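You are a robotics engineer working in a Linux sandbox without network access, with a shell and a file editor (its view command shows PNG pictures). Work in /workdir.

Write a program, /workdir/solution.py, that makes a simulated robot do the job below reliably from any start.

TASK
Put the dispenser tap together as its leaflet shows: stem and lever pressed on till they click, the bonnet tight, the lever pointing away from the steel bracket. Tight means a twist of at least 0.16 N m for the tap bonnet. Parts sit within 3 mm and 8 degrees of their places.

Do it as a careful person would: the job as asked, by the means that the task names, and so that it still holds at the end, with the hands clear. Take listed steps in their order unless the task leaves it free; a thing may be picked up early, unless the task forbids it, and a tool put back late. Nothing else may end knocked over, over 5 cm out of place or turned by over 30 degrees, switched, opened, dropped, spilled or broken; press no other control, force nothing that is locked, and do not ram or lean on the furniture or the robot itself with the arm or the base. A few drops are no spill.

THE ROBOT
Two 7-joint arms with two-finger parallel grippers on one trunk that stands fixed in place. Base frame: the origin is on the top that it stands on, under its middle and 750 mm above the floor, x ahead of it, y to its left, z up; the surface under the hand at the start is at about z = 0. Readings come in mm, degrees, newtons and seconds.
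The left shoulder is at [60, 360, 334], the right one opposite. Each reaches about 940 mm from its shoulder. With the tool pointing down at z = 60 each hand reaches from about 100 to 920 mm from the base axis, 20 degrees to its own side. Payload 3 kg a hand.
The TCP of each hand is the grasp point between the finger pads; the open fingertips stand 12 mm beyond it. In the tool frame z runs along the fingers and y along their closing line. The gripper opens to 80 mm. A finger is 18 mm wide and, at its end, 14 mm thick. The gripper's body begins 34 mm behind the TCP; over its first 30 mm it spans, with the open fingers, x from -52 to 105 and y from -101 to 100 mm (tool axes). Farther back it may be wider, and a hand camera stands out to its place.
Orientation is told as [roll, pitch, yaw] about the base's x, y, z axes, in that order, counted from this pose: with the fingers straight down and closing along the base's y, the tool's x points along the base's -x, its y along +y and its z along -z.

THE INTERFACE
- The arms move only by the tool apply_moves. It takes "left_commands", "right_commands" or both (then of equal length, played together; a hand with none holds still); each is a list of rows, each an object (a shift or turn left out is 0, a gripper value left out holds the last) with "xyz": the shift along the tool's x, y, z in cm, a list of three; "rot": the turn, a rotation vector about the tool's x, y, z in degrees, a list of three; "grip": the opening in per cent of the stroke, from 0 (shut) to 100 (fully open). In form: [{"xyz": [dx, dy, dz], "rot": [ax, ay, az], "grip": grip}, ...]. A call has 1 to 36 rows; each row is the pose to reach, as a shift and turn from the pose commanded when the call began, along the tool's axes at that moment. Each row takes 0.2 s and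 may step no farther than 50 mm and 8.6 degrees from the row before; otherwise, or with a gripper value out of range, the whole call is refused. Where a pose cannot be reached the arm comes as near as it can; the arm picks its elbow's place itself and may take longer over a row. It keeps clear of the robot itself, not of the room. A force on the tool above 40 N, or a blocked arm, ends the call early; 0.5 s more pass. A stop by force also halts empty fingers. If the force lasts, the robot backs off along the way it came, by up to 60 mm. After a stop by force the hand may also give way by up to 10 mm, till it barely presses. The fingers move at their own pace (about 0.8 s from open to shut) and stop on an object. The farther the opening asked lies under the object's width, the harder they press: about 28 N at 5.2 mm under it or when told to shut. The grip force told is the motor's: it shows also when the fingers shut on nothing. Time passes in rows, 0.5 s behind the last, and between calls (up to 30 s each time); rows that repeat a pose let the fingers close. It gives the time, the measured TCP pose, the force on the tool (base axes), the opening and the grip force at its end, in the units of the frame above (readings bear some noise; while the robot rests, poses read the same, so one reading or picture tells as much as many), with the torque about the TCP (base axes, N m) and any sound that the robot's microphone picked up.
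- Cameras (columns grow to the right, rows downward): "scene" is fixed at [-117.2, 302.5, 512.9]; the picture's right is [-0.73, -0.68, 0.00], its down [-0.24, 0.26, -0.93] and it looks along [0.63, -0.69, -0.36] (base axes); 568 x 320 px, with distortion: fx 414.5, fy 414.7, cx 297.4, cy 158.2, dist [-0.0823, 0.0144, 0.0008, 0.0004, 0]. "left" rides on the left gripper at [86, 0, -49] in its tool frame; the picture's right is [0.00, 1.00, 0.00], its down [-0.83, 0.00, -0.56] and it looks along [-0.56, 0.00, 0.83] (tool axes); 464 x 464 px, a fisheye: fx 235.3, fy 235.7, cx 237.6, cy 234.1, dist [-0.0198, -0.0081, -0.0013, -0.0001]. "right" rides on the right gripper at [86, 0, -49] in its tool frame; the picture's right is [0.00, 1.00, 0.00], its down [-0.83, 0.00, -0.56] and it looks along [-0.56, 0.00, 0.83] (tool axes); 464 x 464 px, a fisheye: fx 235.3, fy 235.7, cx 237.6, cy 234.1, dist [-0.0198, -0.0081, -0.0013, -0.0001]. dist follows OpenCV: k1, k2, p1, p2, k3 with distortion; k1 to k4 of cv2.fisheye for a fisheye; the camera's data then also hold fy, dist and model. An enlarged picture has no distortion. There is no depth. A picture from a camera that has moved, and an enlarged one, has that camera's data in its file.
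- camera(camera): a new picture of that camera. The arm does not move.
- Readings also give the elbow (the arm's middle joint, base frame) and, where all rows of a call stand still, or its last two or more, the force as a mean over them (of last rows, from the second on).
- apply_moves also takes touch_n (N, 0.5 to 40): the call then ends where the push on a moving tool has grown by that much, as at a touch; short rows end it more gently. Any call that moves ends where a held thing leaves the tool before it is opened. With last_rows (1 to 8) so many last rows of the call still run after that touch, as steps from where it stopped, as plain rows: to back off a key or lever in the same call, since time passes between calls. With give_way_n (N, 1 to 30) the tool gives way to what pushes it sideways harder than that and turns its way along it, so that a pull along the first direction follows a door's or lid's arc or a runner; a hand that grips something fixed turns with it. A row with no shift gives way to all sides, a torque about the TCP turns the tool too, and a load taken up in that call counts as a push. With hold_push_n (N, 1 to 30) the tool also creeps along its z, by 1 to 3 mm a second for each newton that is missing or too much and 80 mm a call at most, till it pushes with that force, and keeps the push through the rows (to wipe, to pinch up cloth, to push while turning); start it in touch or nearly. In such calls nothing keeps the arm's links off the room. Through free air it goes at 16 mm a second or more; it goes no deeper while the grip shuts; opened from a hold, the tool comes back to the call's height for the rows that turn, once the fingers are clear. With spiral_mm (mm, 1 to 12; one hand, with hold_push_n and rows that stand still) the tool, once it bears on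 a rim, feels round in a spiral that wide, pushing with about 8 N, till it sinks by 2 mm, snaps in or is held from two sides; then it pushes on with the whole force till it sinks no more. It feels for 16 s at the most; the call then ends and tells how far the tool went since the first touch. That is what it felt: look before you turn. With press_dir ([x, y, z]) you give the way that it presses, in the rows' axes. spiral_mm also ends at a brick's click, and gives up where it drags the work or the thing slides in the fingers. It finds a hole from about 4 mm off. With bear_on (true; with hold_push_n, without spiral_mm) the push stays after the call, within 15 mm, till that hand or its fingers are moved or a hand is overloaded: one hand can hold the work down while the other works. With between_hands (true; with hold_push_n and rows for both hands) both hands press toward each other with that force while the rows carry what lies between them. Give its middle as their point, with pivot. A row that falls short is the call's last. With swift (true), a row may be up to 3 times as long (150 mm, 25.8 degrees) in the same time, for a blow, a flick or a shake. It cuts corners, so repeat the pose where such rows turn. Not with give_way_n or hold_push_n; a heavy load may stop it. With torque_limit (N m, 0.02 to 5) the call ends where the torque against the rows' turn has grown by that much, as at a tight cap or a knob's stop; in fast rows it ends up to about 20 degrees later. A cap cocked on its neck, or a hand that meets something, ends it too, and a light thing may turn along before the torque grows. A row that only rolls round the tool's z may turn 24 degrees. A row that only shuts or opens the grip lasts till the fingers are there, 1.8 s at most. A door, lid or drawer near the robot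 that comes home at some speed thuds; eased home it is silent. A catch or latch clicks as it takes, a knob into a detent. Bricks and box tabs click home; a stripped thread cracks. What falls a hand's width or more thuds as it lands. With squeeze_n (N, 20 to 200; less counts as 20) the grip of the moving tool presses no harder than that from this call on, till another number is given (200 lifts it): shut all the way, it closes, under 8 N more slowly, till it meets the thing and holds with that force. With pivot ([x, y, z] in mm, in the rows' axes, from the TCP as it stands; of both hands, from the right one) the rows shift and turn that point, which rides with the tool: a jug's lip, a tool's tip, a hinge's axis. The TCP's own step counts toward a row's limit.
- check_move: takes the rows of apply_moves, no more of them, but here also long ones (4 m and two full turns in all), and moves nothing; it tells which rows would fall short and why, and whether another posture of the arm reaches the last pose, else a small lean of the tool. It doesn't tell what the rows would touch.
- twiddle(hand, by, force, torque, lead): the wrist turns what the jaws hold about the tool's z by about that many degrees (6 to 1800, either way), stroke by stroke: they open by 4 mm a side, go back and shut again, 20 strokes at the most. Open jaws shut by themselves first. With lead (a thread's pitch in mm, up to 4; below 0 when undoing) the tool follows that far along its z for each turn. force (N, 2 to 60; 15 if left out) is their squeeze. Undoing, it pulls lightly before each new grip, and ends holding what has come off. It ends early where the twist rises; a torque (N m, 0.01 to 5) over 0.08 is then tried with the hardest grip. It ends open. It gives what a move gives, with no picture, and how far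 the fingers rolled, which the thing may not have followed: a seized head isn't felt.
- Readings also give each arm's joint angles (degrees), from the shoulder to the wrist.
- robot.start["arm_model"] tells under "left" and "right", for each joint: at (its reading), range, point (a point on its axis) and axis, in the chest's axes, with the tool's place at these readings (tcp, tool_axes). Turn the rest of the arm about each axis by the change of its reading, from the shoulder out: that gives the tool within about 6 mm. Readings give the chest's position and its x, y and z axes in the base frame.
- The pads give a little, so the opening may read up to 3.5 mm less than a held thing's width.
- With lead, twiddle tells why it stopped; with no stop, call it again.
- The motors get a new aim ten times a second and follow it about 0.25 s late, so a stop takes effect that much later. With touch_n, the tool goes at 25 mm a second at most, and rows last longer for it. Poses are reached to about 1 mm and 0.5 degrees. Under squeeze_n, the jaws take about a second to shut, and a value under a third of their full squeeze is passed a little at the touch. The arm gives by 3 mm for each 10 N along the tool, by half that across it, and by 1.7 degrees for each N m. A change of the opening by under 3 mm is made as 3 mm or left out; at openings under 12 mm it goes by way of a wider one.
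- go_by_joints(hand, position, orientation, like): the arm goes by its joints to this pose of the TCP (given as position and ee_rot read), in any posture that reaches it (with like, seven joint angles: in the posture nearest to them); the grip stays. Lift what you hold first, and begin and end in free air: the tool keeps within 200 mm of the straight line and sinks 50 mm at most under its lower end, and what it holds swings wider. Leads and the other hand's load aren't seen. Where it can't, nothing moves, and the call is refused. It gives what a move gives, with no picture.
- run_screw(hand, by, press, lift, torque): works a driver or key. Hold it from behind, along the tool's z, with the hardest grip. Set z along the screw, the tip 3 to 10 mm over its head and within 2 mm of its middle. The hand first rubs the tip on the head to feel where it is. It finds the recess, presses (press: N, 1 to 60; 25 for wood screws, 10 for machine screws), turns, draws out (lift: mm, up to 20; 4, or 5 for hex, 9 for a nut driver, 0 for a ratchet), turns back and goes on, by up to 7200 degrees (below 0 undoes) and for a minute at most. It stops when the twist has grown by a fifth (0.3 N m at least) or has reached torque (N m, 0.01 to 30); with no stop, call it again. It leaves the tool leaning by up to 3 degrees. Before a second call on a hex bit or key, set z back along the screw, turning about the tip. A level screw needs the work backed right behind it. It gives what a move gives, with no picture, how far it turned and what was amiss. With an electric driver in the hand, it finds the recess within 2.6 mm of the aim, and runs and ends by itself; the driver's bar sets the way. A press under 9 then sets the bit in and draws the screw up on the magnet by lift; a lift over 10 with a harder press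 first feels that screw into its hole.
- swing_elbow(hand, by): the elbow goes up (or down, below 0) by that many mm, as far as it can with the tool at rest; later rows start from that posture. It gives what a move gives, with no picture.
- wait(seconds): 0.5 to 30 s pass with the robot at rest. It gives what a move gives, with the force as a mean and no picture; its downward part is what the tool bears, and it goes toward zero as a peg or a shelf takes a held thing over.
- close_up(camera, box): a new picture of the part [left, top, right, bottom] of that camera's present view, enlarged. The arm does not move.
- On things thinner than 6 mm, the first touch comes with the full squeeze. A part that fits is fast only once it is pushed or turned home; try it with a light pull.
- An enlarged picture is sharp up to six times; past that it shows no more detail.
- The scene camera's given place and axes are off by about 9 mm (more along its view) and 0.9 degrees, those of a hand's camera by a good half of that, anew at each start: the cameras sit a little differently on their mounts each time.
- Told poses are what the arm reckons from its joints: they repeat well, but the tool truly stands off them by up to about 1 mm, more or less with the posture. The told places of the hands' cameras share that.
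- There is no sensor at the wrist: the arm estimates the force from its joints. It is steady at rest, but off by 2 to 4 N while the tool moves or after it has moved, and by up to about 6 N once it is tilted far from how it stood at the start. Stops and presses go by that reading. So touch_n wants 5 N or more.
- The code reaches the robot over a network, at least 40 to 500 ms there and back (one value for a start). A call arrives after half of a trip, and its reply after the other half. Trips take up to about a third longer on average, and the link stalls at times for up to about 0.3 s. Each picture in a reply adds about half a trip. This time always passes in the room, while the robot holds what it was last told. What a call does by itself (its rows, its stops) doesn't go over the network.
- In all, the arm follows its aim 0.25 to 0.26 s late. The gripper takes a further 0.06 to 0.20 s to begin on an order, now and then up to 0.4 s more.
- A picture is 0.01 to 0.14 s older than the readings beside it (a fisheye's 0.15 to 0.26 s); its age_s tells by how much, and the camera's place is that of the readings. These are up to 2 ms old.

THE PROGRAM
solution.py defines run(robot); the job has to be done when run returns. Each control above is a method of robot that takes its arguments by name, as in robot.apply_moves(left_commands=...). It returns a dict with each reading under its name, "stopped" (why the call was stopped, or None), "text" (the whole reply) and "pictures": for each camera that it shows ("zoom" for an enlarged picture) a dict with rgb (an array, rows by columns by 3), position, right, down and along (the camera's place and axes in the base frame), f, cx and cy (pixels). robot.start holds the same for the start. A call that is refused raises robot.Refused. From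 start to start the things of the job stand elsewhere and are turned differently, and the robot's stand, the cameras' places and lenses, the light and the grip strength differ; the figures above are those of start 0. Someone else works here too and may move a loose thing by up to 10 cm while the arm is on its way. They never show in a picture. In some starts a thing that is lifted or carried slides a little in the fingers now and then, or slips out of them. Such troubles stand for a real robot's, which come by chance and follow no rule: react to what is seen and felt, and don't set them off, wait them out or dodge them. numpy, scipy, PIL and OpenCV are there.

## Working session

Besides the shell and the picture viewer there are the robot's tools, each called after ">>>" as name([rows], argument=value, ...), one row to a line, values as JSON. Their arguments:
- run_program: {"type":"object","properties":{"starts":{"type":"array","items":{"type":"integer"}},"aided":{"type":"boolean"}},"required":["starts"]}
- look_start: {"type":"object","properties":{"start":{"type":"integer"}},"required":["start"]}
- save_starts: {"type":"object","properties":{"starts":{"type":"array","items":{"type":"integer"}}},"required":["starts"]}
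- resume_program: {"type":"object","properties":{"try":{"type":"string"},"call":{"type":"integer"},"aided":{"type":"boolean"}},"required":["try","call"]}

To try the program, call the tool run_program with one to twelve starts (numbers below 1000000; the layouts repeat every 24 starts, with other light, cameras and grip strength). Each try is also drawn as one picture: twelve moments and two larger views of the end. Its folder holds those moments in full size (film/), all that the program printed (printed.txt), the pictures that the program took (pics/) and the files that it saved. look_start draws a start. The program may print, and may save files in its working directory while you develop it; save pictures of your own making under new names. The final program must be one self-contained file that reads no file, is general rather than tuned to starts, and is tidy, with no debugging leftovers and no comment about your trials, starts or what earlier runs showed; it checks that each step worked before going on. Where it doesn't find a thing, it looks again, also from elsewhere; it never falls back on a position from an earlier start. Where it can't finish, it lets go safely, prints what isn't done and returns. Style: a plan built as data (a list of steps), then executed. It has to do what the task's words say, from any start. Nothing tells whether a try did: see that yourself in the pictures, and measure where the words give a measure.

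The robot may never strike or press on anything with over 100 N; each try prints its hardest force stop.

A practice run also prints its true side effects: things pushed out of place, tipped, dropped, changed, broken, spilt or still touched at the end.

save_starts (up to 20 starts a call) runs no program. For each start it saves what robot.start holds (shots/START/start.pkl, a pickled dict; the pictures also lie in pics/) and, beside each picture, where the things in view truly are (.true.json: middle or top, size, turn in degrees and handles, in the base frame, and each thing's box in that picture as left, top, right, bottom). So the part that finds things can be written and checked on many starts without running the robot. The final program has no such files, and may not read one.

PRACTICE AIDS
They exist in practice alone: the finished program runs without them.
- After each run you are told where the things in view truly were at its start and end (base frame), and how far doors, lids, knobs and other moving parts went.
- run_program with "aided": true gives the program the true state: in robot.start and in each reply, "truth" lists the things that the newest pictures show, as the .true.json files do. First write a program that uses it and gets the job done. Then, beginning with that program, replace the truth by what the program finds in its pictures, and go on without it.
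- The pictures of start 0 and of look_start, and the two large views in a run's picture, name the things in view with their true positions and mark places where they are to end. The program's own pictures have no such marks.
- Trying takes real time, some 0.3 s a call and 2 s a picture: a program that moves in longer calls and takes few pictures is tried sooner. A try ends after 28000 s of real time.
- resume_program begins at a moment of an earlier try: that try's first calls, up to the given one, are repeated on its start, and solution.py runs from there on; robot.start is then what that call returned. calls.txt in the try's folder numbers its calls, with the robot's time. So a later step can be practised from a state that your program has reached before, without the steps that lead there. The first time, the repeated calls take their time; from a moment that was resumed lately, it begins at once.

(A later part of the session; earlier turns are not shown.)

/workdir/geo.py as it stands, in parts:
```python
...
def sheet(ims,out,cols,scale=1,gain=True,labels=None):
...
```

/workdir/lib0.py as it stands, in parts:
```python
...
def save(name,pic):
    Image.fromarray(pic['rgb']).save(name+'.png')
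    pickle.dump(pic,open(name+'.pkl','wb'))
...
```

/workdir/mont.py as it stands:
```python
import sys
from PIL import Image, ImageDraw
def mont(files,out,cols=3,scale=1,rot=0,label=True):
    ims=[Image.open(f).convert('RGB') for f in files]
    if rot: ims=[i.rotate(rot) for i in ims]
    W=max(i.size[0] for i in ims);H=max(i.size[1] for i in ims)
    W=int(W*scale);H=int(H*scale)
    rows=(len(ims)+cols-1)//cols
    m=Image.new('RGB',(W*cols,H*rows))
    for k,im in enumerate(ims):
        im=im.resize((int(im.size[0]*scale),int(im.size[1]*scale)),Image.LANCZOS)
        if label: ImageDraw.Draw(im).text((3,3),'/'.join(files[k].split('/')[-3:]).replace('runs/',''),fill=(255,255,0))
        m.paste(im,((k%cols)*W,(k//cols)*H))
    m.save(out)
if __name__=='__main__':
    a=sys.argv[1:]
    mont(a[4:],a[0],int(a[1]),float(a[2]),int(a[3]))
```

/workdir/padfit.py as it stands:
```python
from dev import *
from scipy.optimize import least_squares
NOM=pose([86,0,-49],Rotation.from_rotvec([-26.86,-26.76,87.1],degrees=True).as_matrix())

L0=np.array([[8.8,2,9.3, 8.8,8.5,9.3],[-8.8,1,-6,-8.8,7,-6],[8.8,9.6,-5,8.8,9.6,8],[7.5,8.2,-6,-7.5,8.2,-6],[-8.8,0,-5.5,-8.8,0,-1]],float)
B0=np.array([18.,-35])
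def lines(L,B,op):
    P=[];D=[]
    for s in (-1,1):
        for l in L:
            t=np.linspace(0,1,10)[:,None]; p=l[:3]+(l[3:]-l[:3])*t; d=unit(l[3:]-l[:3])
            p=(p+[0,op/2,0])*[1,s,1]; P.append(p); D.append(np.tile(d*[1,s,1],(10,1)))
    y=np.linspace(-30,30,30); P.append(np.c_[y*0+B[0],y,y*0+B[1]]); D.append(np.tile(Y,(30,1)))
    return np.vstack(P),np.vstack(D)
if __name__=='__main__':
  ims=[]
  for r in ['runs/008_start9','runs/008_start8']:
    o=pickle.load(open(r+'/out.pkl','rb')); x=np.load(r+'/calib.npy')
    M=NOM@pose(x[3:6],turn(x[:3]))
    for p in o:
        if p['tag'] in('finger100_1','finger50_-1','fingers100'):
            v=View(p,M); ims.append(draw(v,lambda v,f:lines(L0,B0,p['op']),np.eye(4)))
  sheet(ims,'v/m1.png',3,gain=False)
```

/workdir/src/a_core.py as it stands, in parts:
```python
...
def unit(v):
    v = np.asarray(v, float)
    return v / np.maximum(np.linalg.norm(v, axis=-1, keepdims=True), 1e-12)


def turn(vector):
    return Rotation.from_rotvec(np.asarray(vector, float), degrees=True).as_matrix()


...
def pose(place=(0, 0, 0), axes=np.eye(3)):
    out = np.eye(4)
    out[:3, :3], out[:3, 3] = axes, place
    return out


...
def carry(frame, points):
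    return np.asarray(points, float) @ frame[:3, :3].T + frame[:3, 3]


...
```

View /workdir/start0/pics/000_scene.png

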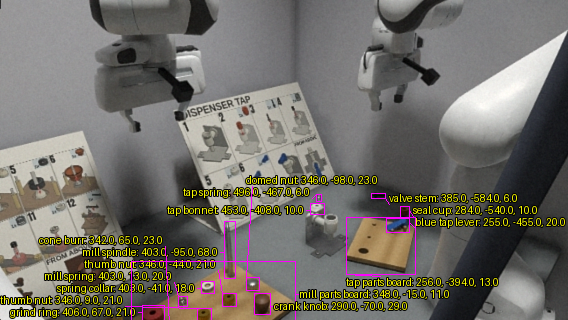

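```bash
cd /workdir; cat shapefit.py ex3.py padfit2.py; ls v; cat shots/0/pics/000_right.true.json | head -60
```

```text
from dev import *
from scipy.optimize import least_squares
from scipy.spatial import cKDTree
def paddle(p):
    L,w0,w1,r,z0,z1=p
    a=np.radians(np.arange(0,91,15)+0.)
    o=np.vstack([np.c_[L-r+r*np.cos(a),s*(w1-r+r*np.sin(a))] for s in(1,-1)]+[[[6,w0],[6,-w0]]])
    return np.vstack([np.c_[o,np.full(len(o),z)] for z in(z0,z1)])
def across(pts): return pts[:,[2,1,0]]
B={
'seal cup':(lambda p:[lathe((p[0],0),(p[1],p[2]),(p[1],20)),lathe((p[3],19.9),(p[3],20.05))],[5.5,10,6,5]),
'valve stem':(lambda p:[lathe((p[0]-p[1],0),(p[0],p[1]),(p[0],p[2]+.5),sides=24),lathe((p[4],p[2]),(p[4],p[3])),lathe((p[5],p[3]-.5),(p[5],p[7]-p[6]),(p[5]-p[6],p[7]),sides=24)],[3.7,1,8,10,7.5,3.4,1,39]),
'tap bonnet':(lambda p:[lathe((p[0],0),(p[0],p[1]),(p[2],p[3])),lathe((p[4],p[3]-.1),(p[4],p[3]+.05))],[18,14,11.5,20.5,4]),
'tap spring':(lambda p:[lathe((p[0],0),(p[0],p[1])),lathe((p[2],p[1]-.1),(p[2],p[1]+.05))],[7,11.7,5.7]),
'blue tap lever':(lambda p:[lathe((p[0],0),(p[0],p[1]-p[2]),(p[0]-p[2],p[1])),paddle(p[3:])],[9,18,.8,40,7,11,4,13,17.5]),
'tap':(lambda p:[lathe((p[3],p[4]),(p[0],p[2]),(p[0],p[1])),lathe((p[5],p[1]-.1),(p[5],p[1]+.05)),box((p[6],p[7]),(-p[8],p[8]),(0,p[9])),box((p[10],p[7]),(-p[8],p[8]),(0,p[11])),box((-p[12],p[12]),(-p[13],p[13]),(0,p[11]-.01)),across(lathe((p[14],5),(p[14],p[6]),sides=24))+[0,0,p[15]],across(lathe((p[16],p[17]),(p[16],p[6])))+[0,0,p[15]],lathe((p[18],p[19]),(p[18]+1,p[4]+.1),sides=24)],[14.5,70.5,41,8,35,12,42.5,45,30,66,-24.5,2.5,11.5,52,8.5,50,14.5,37,5,15]),
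'tap parts board':(lambda p:[box((-p[0],p[0]),(-p[1],p[1]),(0,p[2])),lathe((p[3],p[2]-.1),(p[3],p[2]+.05))+[p[4],p[5],0],lathe((p[6],p[2]-.1),(p[6],p[2]+.05),sides=24)+[p[7],p[8],0]],[82.5,60,14,11,-54,28,4.5,0,28]),
}
def E(sh): return lambda v,f: visible_edges(sh,v,f)
def rest(sh,R,P):
    c=carry(pose((0,0,0),R),sh.points); m=(c.min(0)+c.max(0))/2
    return pose([P[0]-m[0],P[1]-m[1],-c[:,2].min()],R)
if __name__=='__main__':
  name=sys.argv[1]; build,p0=B[name]; p0=np.array(p0,float); sp=1.5 if 'board' in name or name=='tap' else 0.8
  sh=Shape(*build(p0),spacing=sp); data=[]
  for r in sorted(glob.glob('runs/009_start*')):
    V=loadrun(r); T=truth(int(r.split('start')[1]))
    if name=='tap':
        vs=[V[k] for k in V if k[:4]=='near' and k[-1]!='F']+[V['tap0'],V['tap3'],V['tap4']]
        fr=[pose([338.5,T['mill parts board']['centre'][1]-300,0])]
    else:
        if name not in T or f'p0 {name}' not in V: continue
        vs=[V[f'p{k} {name}'] for k in range(4)]; P=T[name]['centre']
        if name=='valve stem': Rs=[turn(Z*a)@turn(Y*98) for a in range(0,360,15)]
        elif 'lever' in name: Rs=[turn(Z*a)@turn(Y*b) for a in range(0,360,15) for b in(0,22,35)]
        elif 'board' in name: Rs=[turn(Z*T[name]['yaw'])]
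        else: Rs=[np.eye(3)]
        fr=[rest(sh,R,P) for R in Rs]
        fr=search(sh,vs,fr,grid(6,1.2,(0,14) if 'board' not in name else (0,)),1.2,4)
    f,s=max((fit(E(sh),vs,f,springs(9,9,9,20,20,20),[3,2,1.5,1,1,.6,.4]) for f in fr),key=lambda a:a[1])
    print(r,f[:3,3],f[:3,2],round(s,2)); data.append([vs,f])
  p=p0.copy()
  for reach in (1.5,1,.6,.4):
    sh=Shape(*build(p),spacing=sp); obs=[]
    for i,(vs,f) in enumerate(data):
        for v in vs:
            P,D,l=visible_edges(sh,v,f)
            if len(P)<5: continue
            uv,n,st=v.trace(carry(f,P),D@f[:3,:3].T); sc=v.scale(f[:3,3]); off,cl=v.nearest_edges(uv,n,max(2,reach*sc))
            obs.append((i,v,P,D,uv+n*off[:,None],n,cl*np.sqrt(l*st/sc),sc))
    at0=sh.at; cache={}
    def moved(q):
        k=tuple(q)
        if k not in cache:
            s2=Shape(*build(q),spacing=sp); t=cKDTree(np.c_[s2.at,3*abs(s2.along)]); o=[]
            for ob in obs:
                j=t.query(np.c_[ob[2],3*abs(ob[3])])[1]; d=ob[2]-s2.at[j]; o.append(s2.at[j]+s2.along[j]*(d*s2.along[j]).sum(1)[:,None])
            cache[k]=o
        return cache[k]
    n=len(p)
    def res(x):
        Q=moved(p+x[:n]); F=[nudged(f,x[n+6*i:n+6*i+6]) for i,(_,f) in enumerate(data)]
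        return np.concatenate([((v.project(carry(F[i],q))-uv)*nn).sum(1)*w/sc/.1 for q,(i,v,_,_,uv,nn,w,sc) in zip(Q,obs)]+[(p+x[:n]-p0)/1,x[n:]/3])
    def jac(x):
        r0=res(x); return np.stack([(res(x+.02*e)-r0)/.02 for e in np.eye(len(x))],1)
    s=least_squares(res,np.zeros(n+6*len(data)),jac=jac,loss='cauchy',f_scale=2,max_nfev=5); p=p+s.x[:n]
    for i,d in enumerate(data): d[1]=nudged(d[1],s.x[n+6*i:n+6*i+6])
  print(name,p); sh=Shape(*build(p),spacing=sp)
  for vs,f in data: print(f[:3,3],'tilt',round(angle(f[:3,2],Z),1),'yaw',round(yaw_of(f[:3,0]),1),'low',carry(f,sh.points)[:,2].min().round(2),round(fit(E(sh),vs,f,springs(9,9,9,20,20,20),[.4])[1],2))
  ims=[]
  for vs,f in data[::3] if len(data)>3 else data[:2]:
    for v in vs[2:4]:
        im=draw(v,E(sh),f,s=1); 
        if 'board' not in name and name!='tap':
            c=np.clip(v.project(carry(f,sh.points.mean(0))).astype(int),150,314); im=im[c[1]-150:c[1]+150,c[0]-150:c[0]+150]
        ims.append(cv2.resize(im,(400,400)))
  sheet(ims,f'v/sf_{name[-5:].strip()}.png',4,gain=False)
def run(robot):
    a=Arm(robot,'right'); b=Arm(robot,'left')
    T={t['name']:np.array(t['centre']) for t in robot.start['truth']}
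    tap=np.array([340,T['mill parts board'][1]-300,60.])
    a.go([a.p[0],a.p[1],350])
    b.go([500,250,400])
    out=[]
    def snap(tag,P,h):
        pic=robot.camera(camera='right')['pictures']['right']
        z=zoom(robot,'right',pic,P,h)['pictures']['zoom']
        for x in (pic,z): x['tcp']=a.meas(); x['q']=a.last['right_joint angles']; x['tag']=tag; x['op']=a.last['right_opening']
        out.append(pic); out.append(z)
    a.go(tap+[40,0,220]); a.go(a.p,hold=2)
    for g in (100,50,12):
        a.go(a.p,grip=g,hold=6)
        pic=robot.camera(camera='right')['pictures']['right']
        o=a.last['right_opening']/2
        for s in (-1,1):
            z=zoom(robot,'right',pic,a.p+a.R@[0,s*(o+7),0],40)['pictures']['zoom']
            z['tcp']=a.meas(); z['op']=o*2; z['tag']=f'finger{g}_{s}'; out.append(z)
        z=zoom(robot,'right',pic,a.p+a.R@[0,0,15],125)['pictures']['zoom']
        z['tcp']=a.meas(); z['op']=o*2; z['tag']=f'fingers{g}'; out.append(z)
    a.go(a.p,grip=100,hold=5)
    views=[((40,0,200),(0,0,0)),((100,0,200),(0,25,0)),((100,0,240),(0,-15,0)),((60,80,200),(-25,0,0)),((60,-80,200),(25,0,0)),((60,-80,200),(0,0,45)),((40,-60,200),(0,0,90)),((60,60,200),(0,0,-45)),((40,60,200),(0,0,-80)),((80,0,130),(0,10,0)),((80,80,160),(-20,20,-30)),((80,-80,160),(20,20,30))]
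    for k,(d,r) in enumerate(views):
        a.go(tap+d,rpy2R(r)); a.go(a.p,hold=2)
        snap(f'v{k}',tap+[150,0,0],90)
        z=zoom(robot,'right',out[-2],tap,42)['pictures']['zoom']; z['tcp']=a.meas(); z['tag']=f'tap{k}'; out.append(z)
    for k,(d,r) in enumerate([((20,0,70),(0,0,0)),((0,0,70),(0,0,70)),((30,0,70),(0,25,0)),((0,0,70),(0,0,-70))]):
        a.go(tap+d,rpy2R(r)); a.go(a.p,hold=2)
        snap(f'near{k}',tap+[15,0,-10],65)
    a.go(tap+[40,0,220],rpy2R([0,0,0]))
    for k,(d,r) in enumerate([((80,-60,240),(0,20,0)),((90,60,200),(10,10,-20)),((60,-130,170),(0,10,-30)),((100,-130,150),(-10,25,-60))]):
        a.go(tap+d,rpy2R(r)); a.go(a.p,hold=2)
        pic=robot.camera(camera='right')['pictures']['right']
        for n in ['seal cup','tap spring','valve stem','tap bonnet','blue tap lever','tap parts board']:
            if n not in T: continue
            z=zoom(robot,'right',pic,T[n],36 if 'board' not in n else 95)['pictures']['zoom']; z['tcp']=a.meas(); z['tag']=f'p{k} {n}'; z['op']=80; out.append(z)
    pickle.dump(out,open('out.pkl','wb'))
from padfit import *
runs=sorted(glob.glob('runs/00[89]_start*'))
D=[];X0=[]
for r in runs:
    o=pickle.load(open(r+'/out.pkl','rb')); X0.append(np.load(r+'/calib.npy'))
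    D.append([p for p in o if p['tag'].startswith('finger')])
X0=np.array(X0)
ms=[np.mean([Rotation.from_matrix(p['tcp'][1].T@camT(p)[:3,:3]).as_matrix() for p in pickle.load(open(r+'/out.pkl','rb'))],0) for r in runs]
NOM[:3,:3]=Rotation.from_matrix(np.mean(ms,0)).as_matrix(); print(NOM.round(5).tolist())
def unpack(x): return L0+x[:30].reshape(5,6),B0+x[30:32],X0+x[32:].reshape(-1,6)
views=[[View(p,NOM) for p in d] for d in D]
def setcam(v,c): v.camera=NOM@pose(c[3:6],turn(c[:3])); v.eye=v.camera[:3,3]
x=np.zeros(32+6*len(runs))
for reach in (1.2,0.8,0.4,0.3,0.3):
    L,B,C=unpack(x); obs=[]
    for i,d in enumerate(D):
        for p,v in zip(d,views[i]):
            setcam(v,C[i]); P,Dd=lines(L,B,p['op']); ok=v.shows(P)
            if p['op']<20: ok[40:50]=False; ok[90:100]=False
            uv,n,_=v.trace(P,Dd); sc=v.scale(np.zeros(3)); off,cl=v.nearest_edges(uv,n,max(2,reach*sc))
            obs.append((i,v,p['op'],uv+n*off[:,None],n,ok*cl,sc))
    def res(x):
        L,B,C=unpack(x); out=[]
        for i,v,op,uv,n,w,sc in obs:
            setcam(v,C[i]); out.append(((v.project(lines(L,B,op)[0])-uv)*n).sum(1)*w/sc/0.1)
        return np.r_[np.concatenate(out),x[:30]/0.4,x[30:32]/2,(x[32:].reshape(-1,6)/[.04,.04,.04,.15,.15,.3]).ravel()]
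    s=least_squares(res,x,loss='soft_l1',max_nfev=8); x=s.x
L,B,C=unpack(x); print(L,B); print(C-X0); print(C)
r=s.fun[:130*len(obs)].reshape(-1,130)*0.1; w=np.array([o[5] for o in obs])>0.5
for k in range(13): print(k,w[:,k*10:k*10+10].sum(),np.median(abs(r[:,k*10:k*10+10][w[:,k*10:k*10+10]])).round(3),end='; ')
for r,c in zip(runs,C): np.save(r+'/calib2.npy',c)
ims=[]
for i,d in enumerate(D):
    for p,v in zip(d,views[i]):
        if p['tag'] in('finger100_1','fingers50'): setcam(v,C[i]); ims.append(draw(v,lambda v,f:lines(L,B,p['op']),np.eye(4)))
sheet(ims,'v/m1.png',4,gain=False,scale=0.8)
m1.png
m2.png
m3.png
rights.png
rights2.png
scenes.png
sf1.txt
sf2.txt
sf_board.png
sf_l cup.png
sf_lever.png
sf_onnet.png
sf_pring.png
sf_stem.png
sf_tap.png
top0.png
top1.png
{"time_s": 0.0, "things": [{"name": "seal cup", "centre": [284.0, -540.0, 10.0], "size": [20.0, 20.0, 20.0], "yaw": 161.0, "tilt": 0, "foot_top_z": [0.0, 20.0], "box": [196, 114, 212, 130]}, {"name": "tap spring", "centre": [496.0, -467.0, 6.0], "size": [14.0, 14.0, 12.0], "yaw": 37.0, "tilt": 0, "foot_top_z": [0.0, 12.0], "box": [248, 239, 256, 249]}, {"name": "valve stem", "centre": [385.0, -584.0, 6.0], "size": [15.0, 15.0, 39.0], "yaw": -176.0, "tilt": 98, "foot_top_z": [-5.0, 18.0], "box": [168, 178, 191, 195]}, {"name": "tap bonnet", "centre": [453.0, -408.0, 10.0], "size": [36.0, 36.0, 20.0], "yaw": -152.0, "tilt": 0, "foot_top_z": [0.0, 21.0], "box": [277, 213, 299, 235]}, {"name": "blue tap lever", "centre": [255.0, -455.0, 20.0], "size": [22.0, 49.0, 18.0], "yaw": 144.0, "tilt": 22, "foot_top_z": [2.0, 37.0], "box": [250, 88, 287, 118]}, {"name": "mill spindle", "centre": [403.0, -95.0, 68.0], "size": [16.0, 16.0, 128.0], "yaw": -90.0, "tilt": 0, "foot_top_z": [4.0, 132.0], "box": [427, 205, 463,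 246]}, {"name": "tap parts board", "centre": [256.0, -394.0, 13.0], "size": [165.0, 120.0, 26.0], "yaw": -69.0, "tilt": 0, "foot_top_z": [0.0, 26.0], "box": [240, 44, 375, 169]}, {"name": "spring collar", "centre": [403.0, -41.0, 18.0], "size": [22.0, 22.0, 9.0], "yaw": -90.0, "tilt": 0, "foot_top_z": [14.0, 23.0], "box": [440, 206, 449, 218]}, {"name": "mill spring", "centre": [403.0, 13.0, 20.0], "size": [15.0, 15.0, 12.0], "yaw": -90.0, "tilt": 0, "foot_top_z": [14.0, 26.0], "box": [453, 209, 460, 218]}, {"name": "grind ring", "centre": [406.0, 67.0, 21.0], "size": [34.0, 34.0, 14.0], "yaw": -90.0, "tilt": 0, "foot_top_z": [14.0, 28.0], "box": [460, 207, 472, 224]}, {"name": "domed nut", "centre": [346.0, -98.0, 23.0], "size": [24.0, 24.0, 17.0], "yaw": -90.0, "tilt": 0, "foot_top_z": [14.0, 31.0], "box": [434, 179, 446, 194]}, {"name": "thumb nut", "centre": [346.0, -44.0, 21.0], "size": [22.0, 22.0, 14.0], "yaw": -90.0, "tilt": 0, "foot_top_z": [14.0, 28.0], "box": [448, 183, 458, 196]}, {"name": "thumb nut", "centre": [346.0, 9.0, 21.0], "size": [22.0, 22.0, 14.0], "yaw": -90.0, "tilt": 0, "foot_top_z": [14.0, 28.0], "box": [460, 186, 469, 198]}, {"name": "mill parts board", "centre": [348.0, -15.0, 11.0], "size": [215.0, 170.0, 21.0], "yaw": -90.0, "tilt": 0, "foot_top_z": [0.0, 21.0], "box": [403, 130, 491, 226]}, {"name": "cone burr", "centre": [342.0, 65.0, 23.0], "size": [28.0, 28.0, 18.0], "yaw": -90.0, "tilt": 0, "foot_top_z": [14.0, 32.0], "box": [468, 185, 479, 200]}, {"name": "crank knob", "centre": [290.0, -70.0, 29.0], "size": [28.0, 28.0, 30.0], "yaw": -90.0, "tilt": 0, "foot_top_z": [14.0, 44.0], "box": [447, 154, 464, 174]}]}
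```

```bash
cd /workdir; python3 -c "
from PIL import Image
ims=[Image.open(f'v/sf_{n}.png') for n in ['l cup','stem','pring','onnet','lever','tap']]
print([i.size for i in ims])
m=Image.new('RGB',(1600,1200))
for k,i in enumerate(ims): m.paste(i.crop((0,0,800,400)),((k%2)*800,(k//2)*400))
m.save('v/m1.png')"
```

```text
[(1600, 400), (1600, 400), (1600, 400), (1600, 400), (1600, 400), (1600, 400)]
```

View /workdir/v/m1.png

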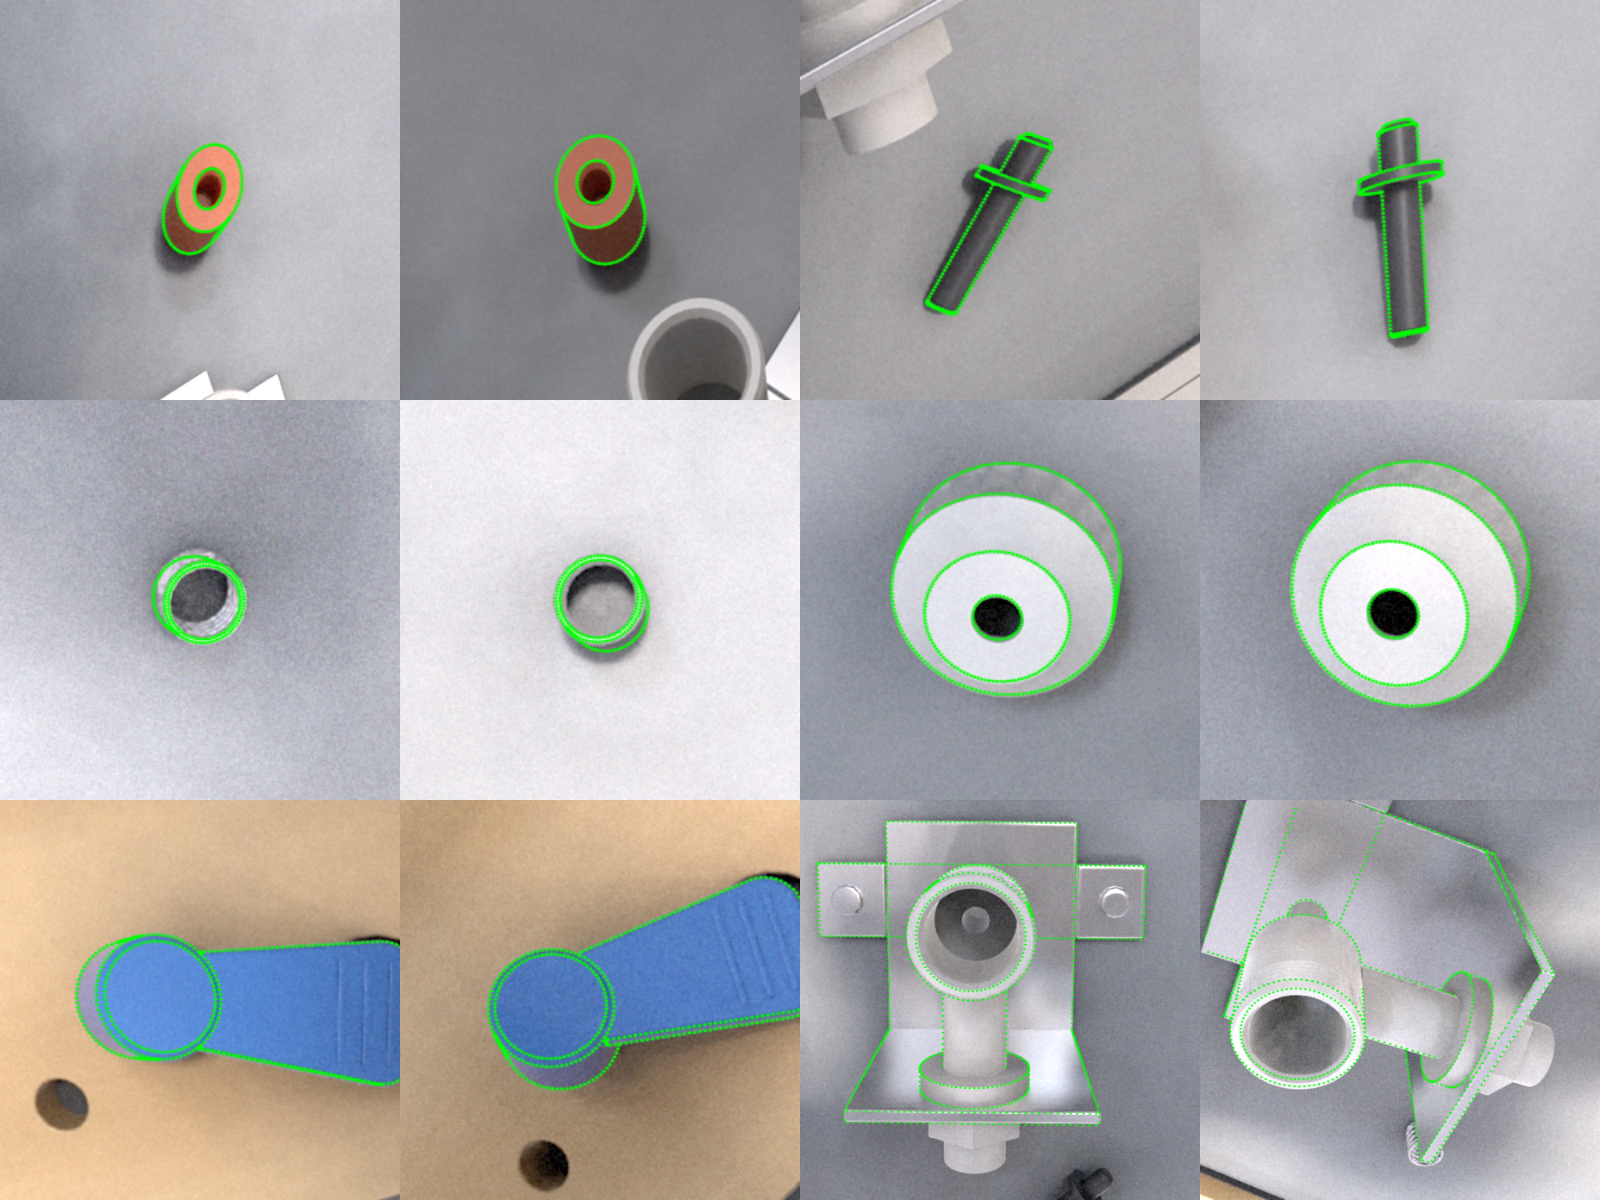

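```bash
cd /workdir; cat v/sf1.txt v/sf2.txt | head -70; cat padfit.py; python3 -c "
import pickle
d=pickle.load(open('shots/1/start.pkl','rb'))
print(d['arm_model']['right']); print(d.keys())
import json
for t in json.load(open('shots/1/pics/000_scene.true.json'))['things']: print(t) if 'leaf' in t['name'] else 0
"
```

```text
runs/009_start1 [ 273.77 -274.15   -0.27] [-0.  0.  1.] 0.92
runs/009_start11 [ 241.39 -333.94   -0.63] [-0.  0.  1.] 0.89
runs/009_start16 [ 278.81 -174.72   -0.57] [0.01 0.01 1.  ] 0.87
runs/009_start3 [ 236.73 -572.5    -0.8 ] [-0.01 -0.01  1.  ] 0.93
seal cup [5.79 9.88 5.77 4.59]
[ 273.72 -274.08    0.01] tilt 0.5 yaw 1.6 low -0.04 0.97
[ 241.39 -333.9    -0.49] tilt 0.1 yaw 3.1 low -0.5 0.99
[ 278.65 -174.49   -0.5 ] tilt 0.7 yaw -3.5 low -0.56 0.96
[ 236.59 -572.62   -0.67] tilt 0.3 yaw 4.4 low -0.7 0.95
runs/009_start1 [ 428.72 -272.56   10.  ] [ 0.69 -0.71 -0.16] 0.63
runs/009_start11 [ 443.84 -464.24    9.4 ] [ 0.97 -0.19 -0.18] 0.73
runs/009_start16 [ 395.51 -274.25    8.21] [ 0.3  -0.94 -0.17] 0.68
runs/009_start3 [ 256.39 -325.63    8.96] [ 0.7   0.69 -0.16] 0.74
valve stem [ 3.42  1.17  8.85 10.86  7.37  3.37  0.4  38.86]
[ 428.76 -272.08    8.94] tilt 96.7 yaw 60.7 low 0.35 0.76
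[ 443.2  -464.2     9.39] tilt 99.5 yaw -165.5 low -0.26 0.82
[ 395.36 -273.54    8.57] tilt 99.3 yaw -179.3 low -1.0 0.74
[ 255.85 -326.08    9.27] tilt 98.4 yaw 172.3 low 0.3 0.81
runs/009_start1 [ 435.9  -509.03   -0.14] [-0. -0.  1.] 0.8
runs/009_start11 [ 338.98 -359.45    1.14] [-0.   -0.11  0.99] 0.89
runs/009_start16 [ 210.07 -291.84   13.09] [-0.01 -0.    1.  ] 0.88
runs/009_start3 [ 454.72 -539.24   -0.04] [ 0.01 -0.01  1.  ] 0.85
tap bonnet [18.04 13.11 11.48 20.76  3.89]
[ 436.02 -509.39   -0.41] tilt 0.5 yaw 1.1 low -0.57 0.9
[ 338.9  -359.59    1.46] tilt 5.9 yaw -0.4 low -0.38 0.93
[ 209.92 -291.82   13.49] tilt 0.4 yaw -0.7 low 13.37 0.93
[ 454.88 -539.56   -0.09] tilt 0.3 yaw -0.9 low -0.2 0.99
runs/009_start1 [ 412.71 -394.12   -0.66] [-0.07  0.09  0.99] 0.63
runs/009_start11 [ 226.67 -573.92   15.41] [-0.17 -0.02  0.99] 0.62
runs/009_start16 [ 450.41 -451.29   -1.77] [-0.    0.05  1.  ] 0.67
runs/009_start3 [ 456.93 -336.63    0.07] [-0.07 -0.08  0.99] 0.58
tap spring [ 6.24 13.48  5.65]
[ 412.87 -393.61   -1.46] tilt 7.1 yaw -5.0 low -2.24 0.74
[ 225.64 -574.36   12.26] tilt 7.7 yaw -19.1 low 11.42 0.75
[ 450.69 -450.62   -2.  ] tilt 6.2 yaw 21.7 low -2.67 0.75
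[ 456.62 -336.84   -1.13] tilt 5.6 yaw 7.8 low -1.73 0.86
runs/009_start1 [ 344.13 -505.14   17.78] [0.06 0.5  0.87] 0.76
runs/009_start11 [ 439.07 -516.22    3.56] [ 0.36 -0.16  0.92] 0.78
runs/009_start16 [ 455.85 -378.      3.3 ] [-0.29 -0.27  0.92] 0.77
runs/009_start3 [ 345.16 -588.1     0.5 ] [-0.02 -0.09  1.  ] 0.74
blue tap lever [ 8.93 18.08  1.   39.88  6.97 10.91  5.93 13.02 17.05]
[ 344.24 -504.9    18.42] tilt 30.4 yaw 50.0 low 10.47 0.85
[ 439.14 -516.43    3.45] tilt 22.1 yaw -23.9 low 0.09 0.8
[ 455.63 -378.02    3.49] tilt 22.4 yaw -135.2 low 0.08 0.87
[ 345.21 -588.16    0.79] tilt 4.4 yaw 119.1 low 0.11 0.79
runs/009_start1 [ 338.53 -314.42    0.08] [-0. -0.  1.] 0.5
runs/009_start11 [ 338.37 -314.83   -0.87] [-0.01  0.    1.  ] 0.51
runs/009_start16 [ 338.44 -214.68   -0.94] [-0. -0.  1.] 0.51
runs/009_start3 [ 338.52 -314.31    0.5 ] [-0.01 -0.    1.  ] 0.54
tap [ 14.    68.59  40.97   8.    35.21  11.86  42.06  44.88  29.75  63.8  -24.82   0.3   11.66  51.67   8.01  47.92  13.91  36.96   5.36  15.51]
[ 338.69 -314.24    2.32] tilt 0.3 yaw -0.2 low 2.07 0.59
[ 338.6  -314.81    1.97] tilt 0.5 yaw 0.0 low 1.73 0.64
[ 338.53 -214.65    1.37] tilt 0.2 yaw 0.2 low 1.28 0.64
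[ 338.74 -314.4     2.69] tilt 0.3 yaw -0.0 low 2.49 0.76
runs/009_start1 [ 322.35 -520.79   -1.08] [0. 0. 1.] 0.88
runs/009_start16 [ 254.43 -356.52   -1.45] [0.   0.01 1.  ] 0.87
runs/009_start3 [ 348.51 -494.51   -0.7 ] [0. 0. 1.] 0.91
tap parts board [ 82.46  59.98  14.79  10.27 -54.87  29.91   3.72   0.27  29.91]
[ 322.3  -520.84   -1.98] tilt 0.2 yaw -102.6 low -2.32 0.9
[ 254.46 -356.51   -1.91] tilt 0.3 yaw -82.2 low -2.42 0.9
[ 348.54 -494.3    -1.26] tilt 0.1 yaw -90.0 low -1.36 0.95
from dev import *
from scipy.optimize import least_squares
NOM=pose([86,0,-49],Rotation.from_rotvec([-26.86,-26.76,87.1],degrees=True).as_matrix())

L0=np.array([[8.8,2,9.3, 8.8,8.5,9.3],[-8.8,1,-6,-8.8,7,-6],[8.8,9.6,-5,8.8,9.6,8],[7.5,8.2,-6,-7.5,8.2,-6],[-8.8,0,-5.5,-8.8,0,-1]],float)
B0=np.array([18.,-35])
def lines(L,B,op):
    P=[];D=[]
    for s in (-1,1):
        for l in L:
            t=np.linspace(0,1,10)[:,None]; p=l[:3]+(l[3:]-l[:3])*t; d=unit(l[3:]-l[:3])
            p=(p+[0,op/2,0])*[1,s,1]; P.append(p); D.append(np.tile(d*[1,s,1],(10,1)))
    y=np.linspace(-30,30,30); P.append(np.c_[y*0+B[0],y,y*0+B[1]]); D.append(np.tile(Y,(30,1)))
    return np.vstack(P),np.vstack(D)
if __name__=='__main__':
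  ims=[]
  for r in ['runs/008_start9','runs/008_start8']:
    o=pickle.load(open(r+'/out.pkl','rb')); x=np.load(r+'/calib.npy')
    M=NOM@pose(x[3:6],turn(x[:3]))
    for p in o:
        if p['tag'] in('finger100_1','finger50_-1','fingers100'):
            v=View(p,M); ims.append(draw(v,lambda v,f:lines(L0,B0,p['op']),np.eye(4)))
  sheet(ims,'v/m1.png',3,gain=False)
{'at': [-23.57, -40.33, -1.16, 152.18, -0.67, 68.14, -24.14], 'range': [[-164.0, 164.0], [-99.0, 99.0], [-164.0, 164.0], [6.0, 174.0], [-164.0, 164.0], [-33.0, 179.0], [-209.0, 119.0]], 'point': [[60.0, -360.0, 0.0], [60.0, -360.0, 0.0], [-127.5, -278.2, 240.9], [-70.5, -304.9, 294.3], [282.2, -464.4, 227.9], [282.2, -464.4, 227.9], [362.6, -500.2, 120.9]], 'axis': [[0.0, 0.0, 1.0], [0.3999, 0.9166, 0.0], [-0.5932, 0.2588, 0.7623], [0.414, 0.9102, 0.0131], [0.8469, -0.3798, -0.3723], [0.41, 0.9121, 0.0023], [0.001, 0.002, -1.0]], 'slides': [False, False, False, False, False, False, False], 'tcp': [362.7, -500.0, 20.9], 'tool_axes': [[-1.0, 0.0012, -0.001], [0.0012, 1.0, 0.002], [0.001, 0.002, -1.0]]}
dict_keys(['stopped', 'text', 'clock', 'left_position', 'left_ee_rot', 'left_wrist_force', 'left_torque', 'left_opening', 'left_grip_force', 'left_joint angles', 'left_elbow', 'right_position', 'right_ee_rot', 'right_wrist_force', 'right_torque', 'right_opening', 'right_grip_force', 'right_joint angles', 'right_elbow', 'chest position', 'chest axes', 'pictures', 'arm_model'])
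{'name': 'hand mill leaflet', 'centre': [642.0, 230.0, 133.0], 'size': [420.0, 193.0, 265.0], 'yaw': -90.0, 'tilt': 0, 'foot_top_z': [0.0, 265.0], 'box': [-3, 149, 138, 287]}
```

```bash
cd /workdir; cat > t1.py <<'E'
from dev import *
for i in (0,1,7):
  d=pickle.load(open(f'shots/{i}/start.pkl','rb'))
  for h in ('right','left'):
    m=d['arm_model'][h]; G=np.eye(4); P=[];A=[]
    for q,p,a in zip(m['at'],m['point'],m['axis']):
        P.append(carry(G,p)); A.append(G[:3,:3]@a)
        R=turn(-q*unit(a)); G=G@pose(p-R@p,R)
    print(i,h,np.array(P).round(1).tolist(),np.array(A).round(3).tolist(),carry(G,m['tcp']),(G[:3,:3]@np.array(m['tool_axes']).T).round(3).tolist())
E
python3 t1.py
```

```text
0 right [[60.0, -360.0, 0.0], [60.0, -360.0, 0.0], [60.0, -360.0, 316.0], [142.5, -360.0, 316.0], [59.9, -360.0, 699.9], [59.9, -360.0, 699.9], [-28.1, -360.0, 806.9]] [[0.0, 0.0, 1.0], [0.0, 1.0, 0.0], [-0.0, -0.0, 1.0], [0.0, 1.0, -0.0], [-0.0, 0.0, 1.0], [0.0, 1.0, -0.0], [-0.0, -0.0, 1.0]] [ -28.12 -359.96  906.87] [[1.0, 0.0, -0.0], [-0.0, 1.0, -0.0], [0.0, 0.0, 1.0]]
0 left [[60.0, 360.0, 0.0], [60.0, 360.0, 0.0], [60.0, 360.0, 316.0], [142.4, 360.0, 316.1], [60.0, 360.0, 700.1], [60.0, 360.0, 700.1], [-28.0, 360.0, 807.1]] [[0.0, 0.0, -1.0], [-0.0, 1.0, 0.0], [-0.0, -0.0, -1.0], [0.0, 1.0, -0.0], [-0.0, -0.0, -1.0], [0.0, 1.0, -0.0], [-0.0, 0.0, -1.0]] [-28.02 360.03 907.06] [[1.0, 0.0, 0.0], [-0.0, 1.0, -0.0], [-0.0, 0.0, 1.0]]
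1 right [[60.0, -360.0, 0.0], [60.0, -360.0, 0.0], [60.0, -360.0, 316.0], [142.5, -360.0, 316.0], [60.0, -360.0, 700.0], [60.0, -360.0, 700.0], [-28.0, -359.9, 807.0]] [[0.0, 0.0, 1.0], [0.0, 1.0, 0.0], [-0.0, -0.0, 1.0], [0.0, 1.0, -0.0], [0.0, 0.0, 1.0], [0.0, 1.0, -0.0], [0.0, 0.0, 1.0]] [ -27.96 -359.94  907.02] [[1.0, -0.0, 0.0], [0.0, 1.0, 0.0], [-0.0, -0.0, 1.0]]
1 left [[60.0, 360.0, 0.0], [60.0, 360.0, 0.0], [60.0, 360.0, 316.0], [142.5, 360.0, 316.1], [59.9, 359.9, 700.0], [59.9, 359.9, 700.0], [-28.0, 360.0, 807.1]] [[0.0, 0.0, -1.0], [-0.0, 1.0, 0.0], [0.0, -0.0, -1.0], [-0.0, 1.0, 0.0], [0.0, 0.0, -1.0], [-0.0, 1.0, 0.0], [0.0, 0.0, -1.0]] [-28.02 360.01 907.07] [[1.0, -0.0, -0.0], [0.0, 1.0, -0.0], [0.0, 0.0, 1.0]]
7 right [[60.0, -360.0, 0.0], [60.0, -360.0, 0.0], [60.0, -359.9, 316.1], [142.6, -360.0, 316.0], [60.1, -360.0, 700.0], [60.1, -360.0, 700.0], [-27.9, -360.0, 807.1]] [[0.0, 0.0, 1.0], [0.0, 1.0, 0.0], [0.0, -0.0, 1.0], [0.0, 1.0, -0.0], [0.0, -0.0, 1.0], [-0.0, 1.0, -0.0], [0.0, 0.0, 1.0]] [ -27.98 -360.03  907.07] [[1.0, -0.0, 0.0], [0.0, 1.0, 0.0], [-0.0, -0.0, 1.0]]
7 left [[60.0, 360.0, 0.0], [60.0, 360.0, 0.0], [60.0, 360.0, 316.1], [142.5, 360.0, 316.0], [60.0, 360.0, 699.9], [60.0, 360.0, 699.9], [-28.1, 360.1, 806.9]] [[0.0, 0.0, -1.0], [-0.0, 1.0, 0.0], [0.0, -0.0, -1.0], [0.0, 1.0, -0.0], [0.0, -0.0, -1.0], [0.0, 1.0, -0.0], [0.0, -0.0, -1.0]] [-28.07 360.1  906.86] [[1.0, 0.0, -0.0], [-0.0, 1.0, 0.0], [0.0, -0.0, 1.0]]
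```

```bash
cd /workdir; python3 mont.py v/m1.png 3 1.0 0 shots/3/pics/000_right.png shots/3/pics/000_left.png shots/3/pics/000_scene.png shots/10/pics/000_right.png shots/10/pics/000_left.png shots/10/pics/000_scene.png
```

```text
(no output)
```

View /workdir/v/m1.png

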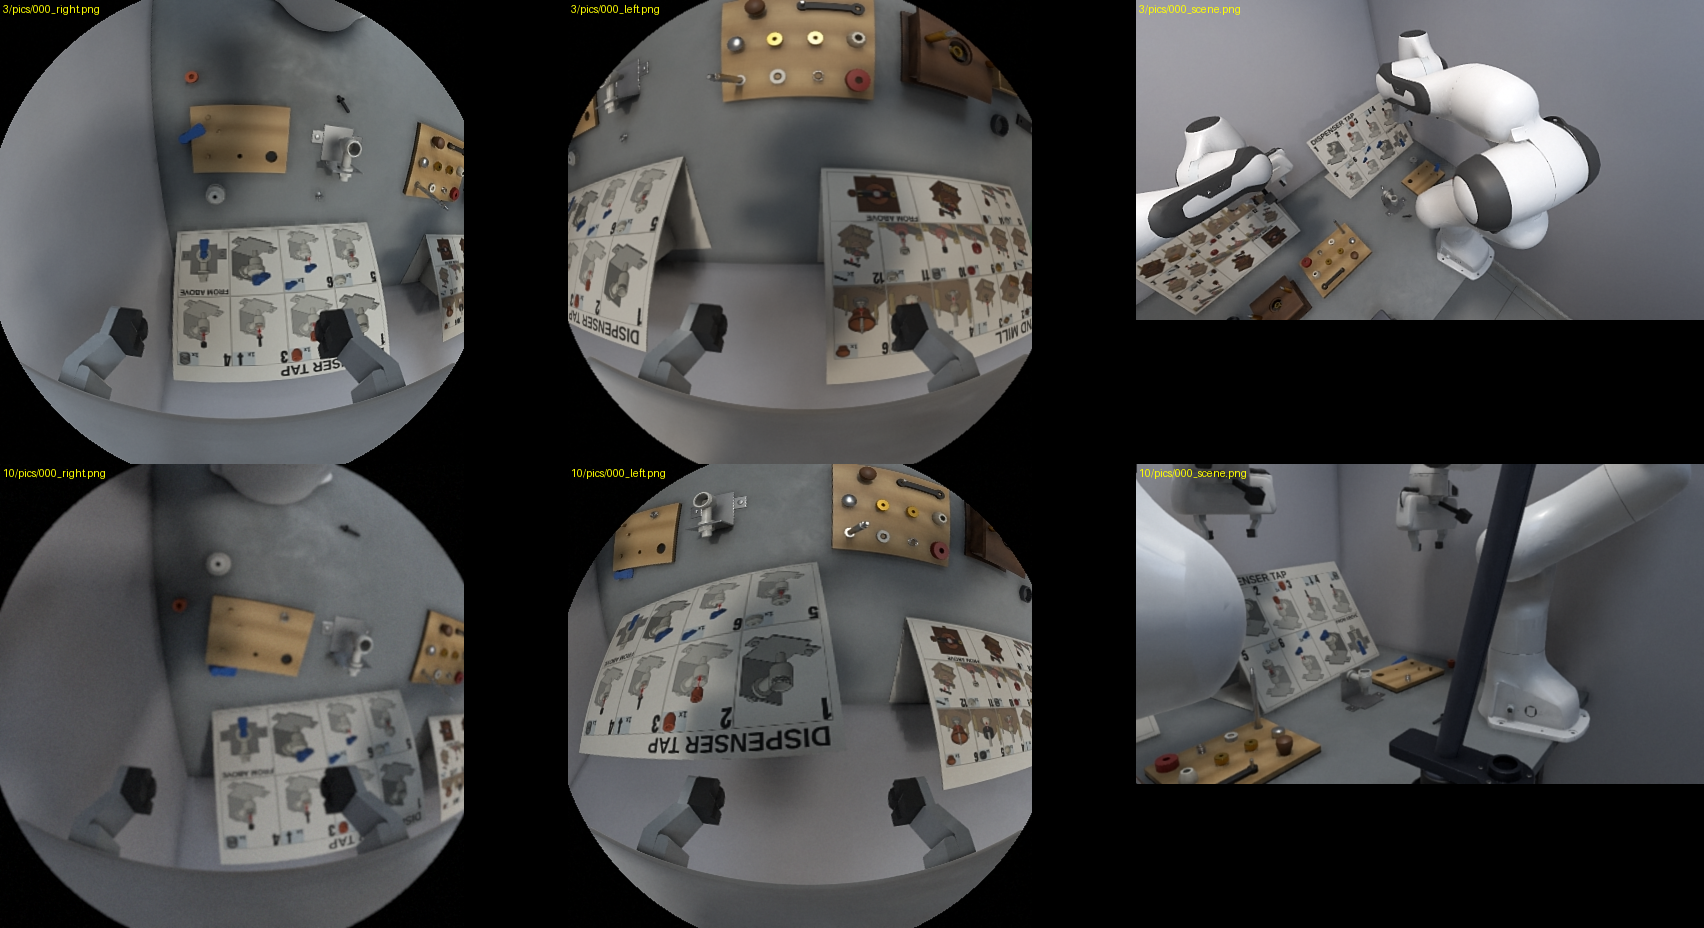

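```bash
cd /workdir; cat > t1.py <<'E'
from dev import *
ims=[]
for i in range(24):
    p=pickle.load(open(f'shots/{i}/start.pkl','rb'))['pictures']['scene']
    print(i,np.array(p['position']),end=' | ')
    ims.append(p['rgb'])
sheet(ims,'v/m1.png',4,scale=0.7,labels=range(24))
E
python3 t1.py
```

```text
0 [-117.2  302.5  512.9] | 1 [-428.1  629.8  397.4] | 2 [-22.   74.5 923.6] | 3 [-104.8  -63.2  897.6] | 4 [ 128.2 -133.7  956.1] | 5 [ 75.3 -89.8 968.4] | 6 [  39.8 -540.6 1028.2] | 7 [  99.6 -121.9  941.8] | 8 [-49.5 335.7 531.3] | 9 [ 30.4 211.3 793.5] | 10 [-250.1  397.6  390.8] | 11 [-189.2  351.8  510.4] | 12 [-270.5  307.   338.9] | 13 [196.2 471.2 385.3] | 14 [-90.7 181.1 704.8] | 15 [ 115.3 -123.1  968.6] | 16 [-222.5  391.2  355.4] | 17 [-182.3  215.2  502.7] | 18 [-89.4 -35.6 891.7] | 19 [  38.2  -64.8 1040.2] | 20 [170.4 466.3 502.6] | 21 [-318.8  356.   350.3] | 22 [-145.4  294.7  478.1] | 23 [-216.8  358.4  444.5] | 
```

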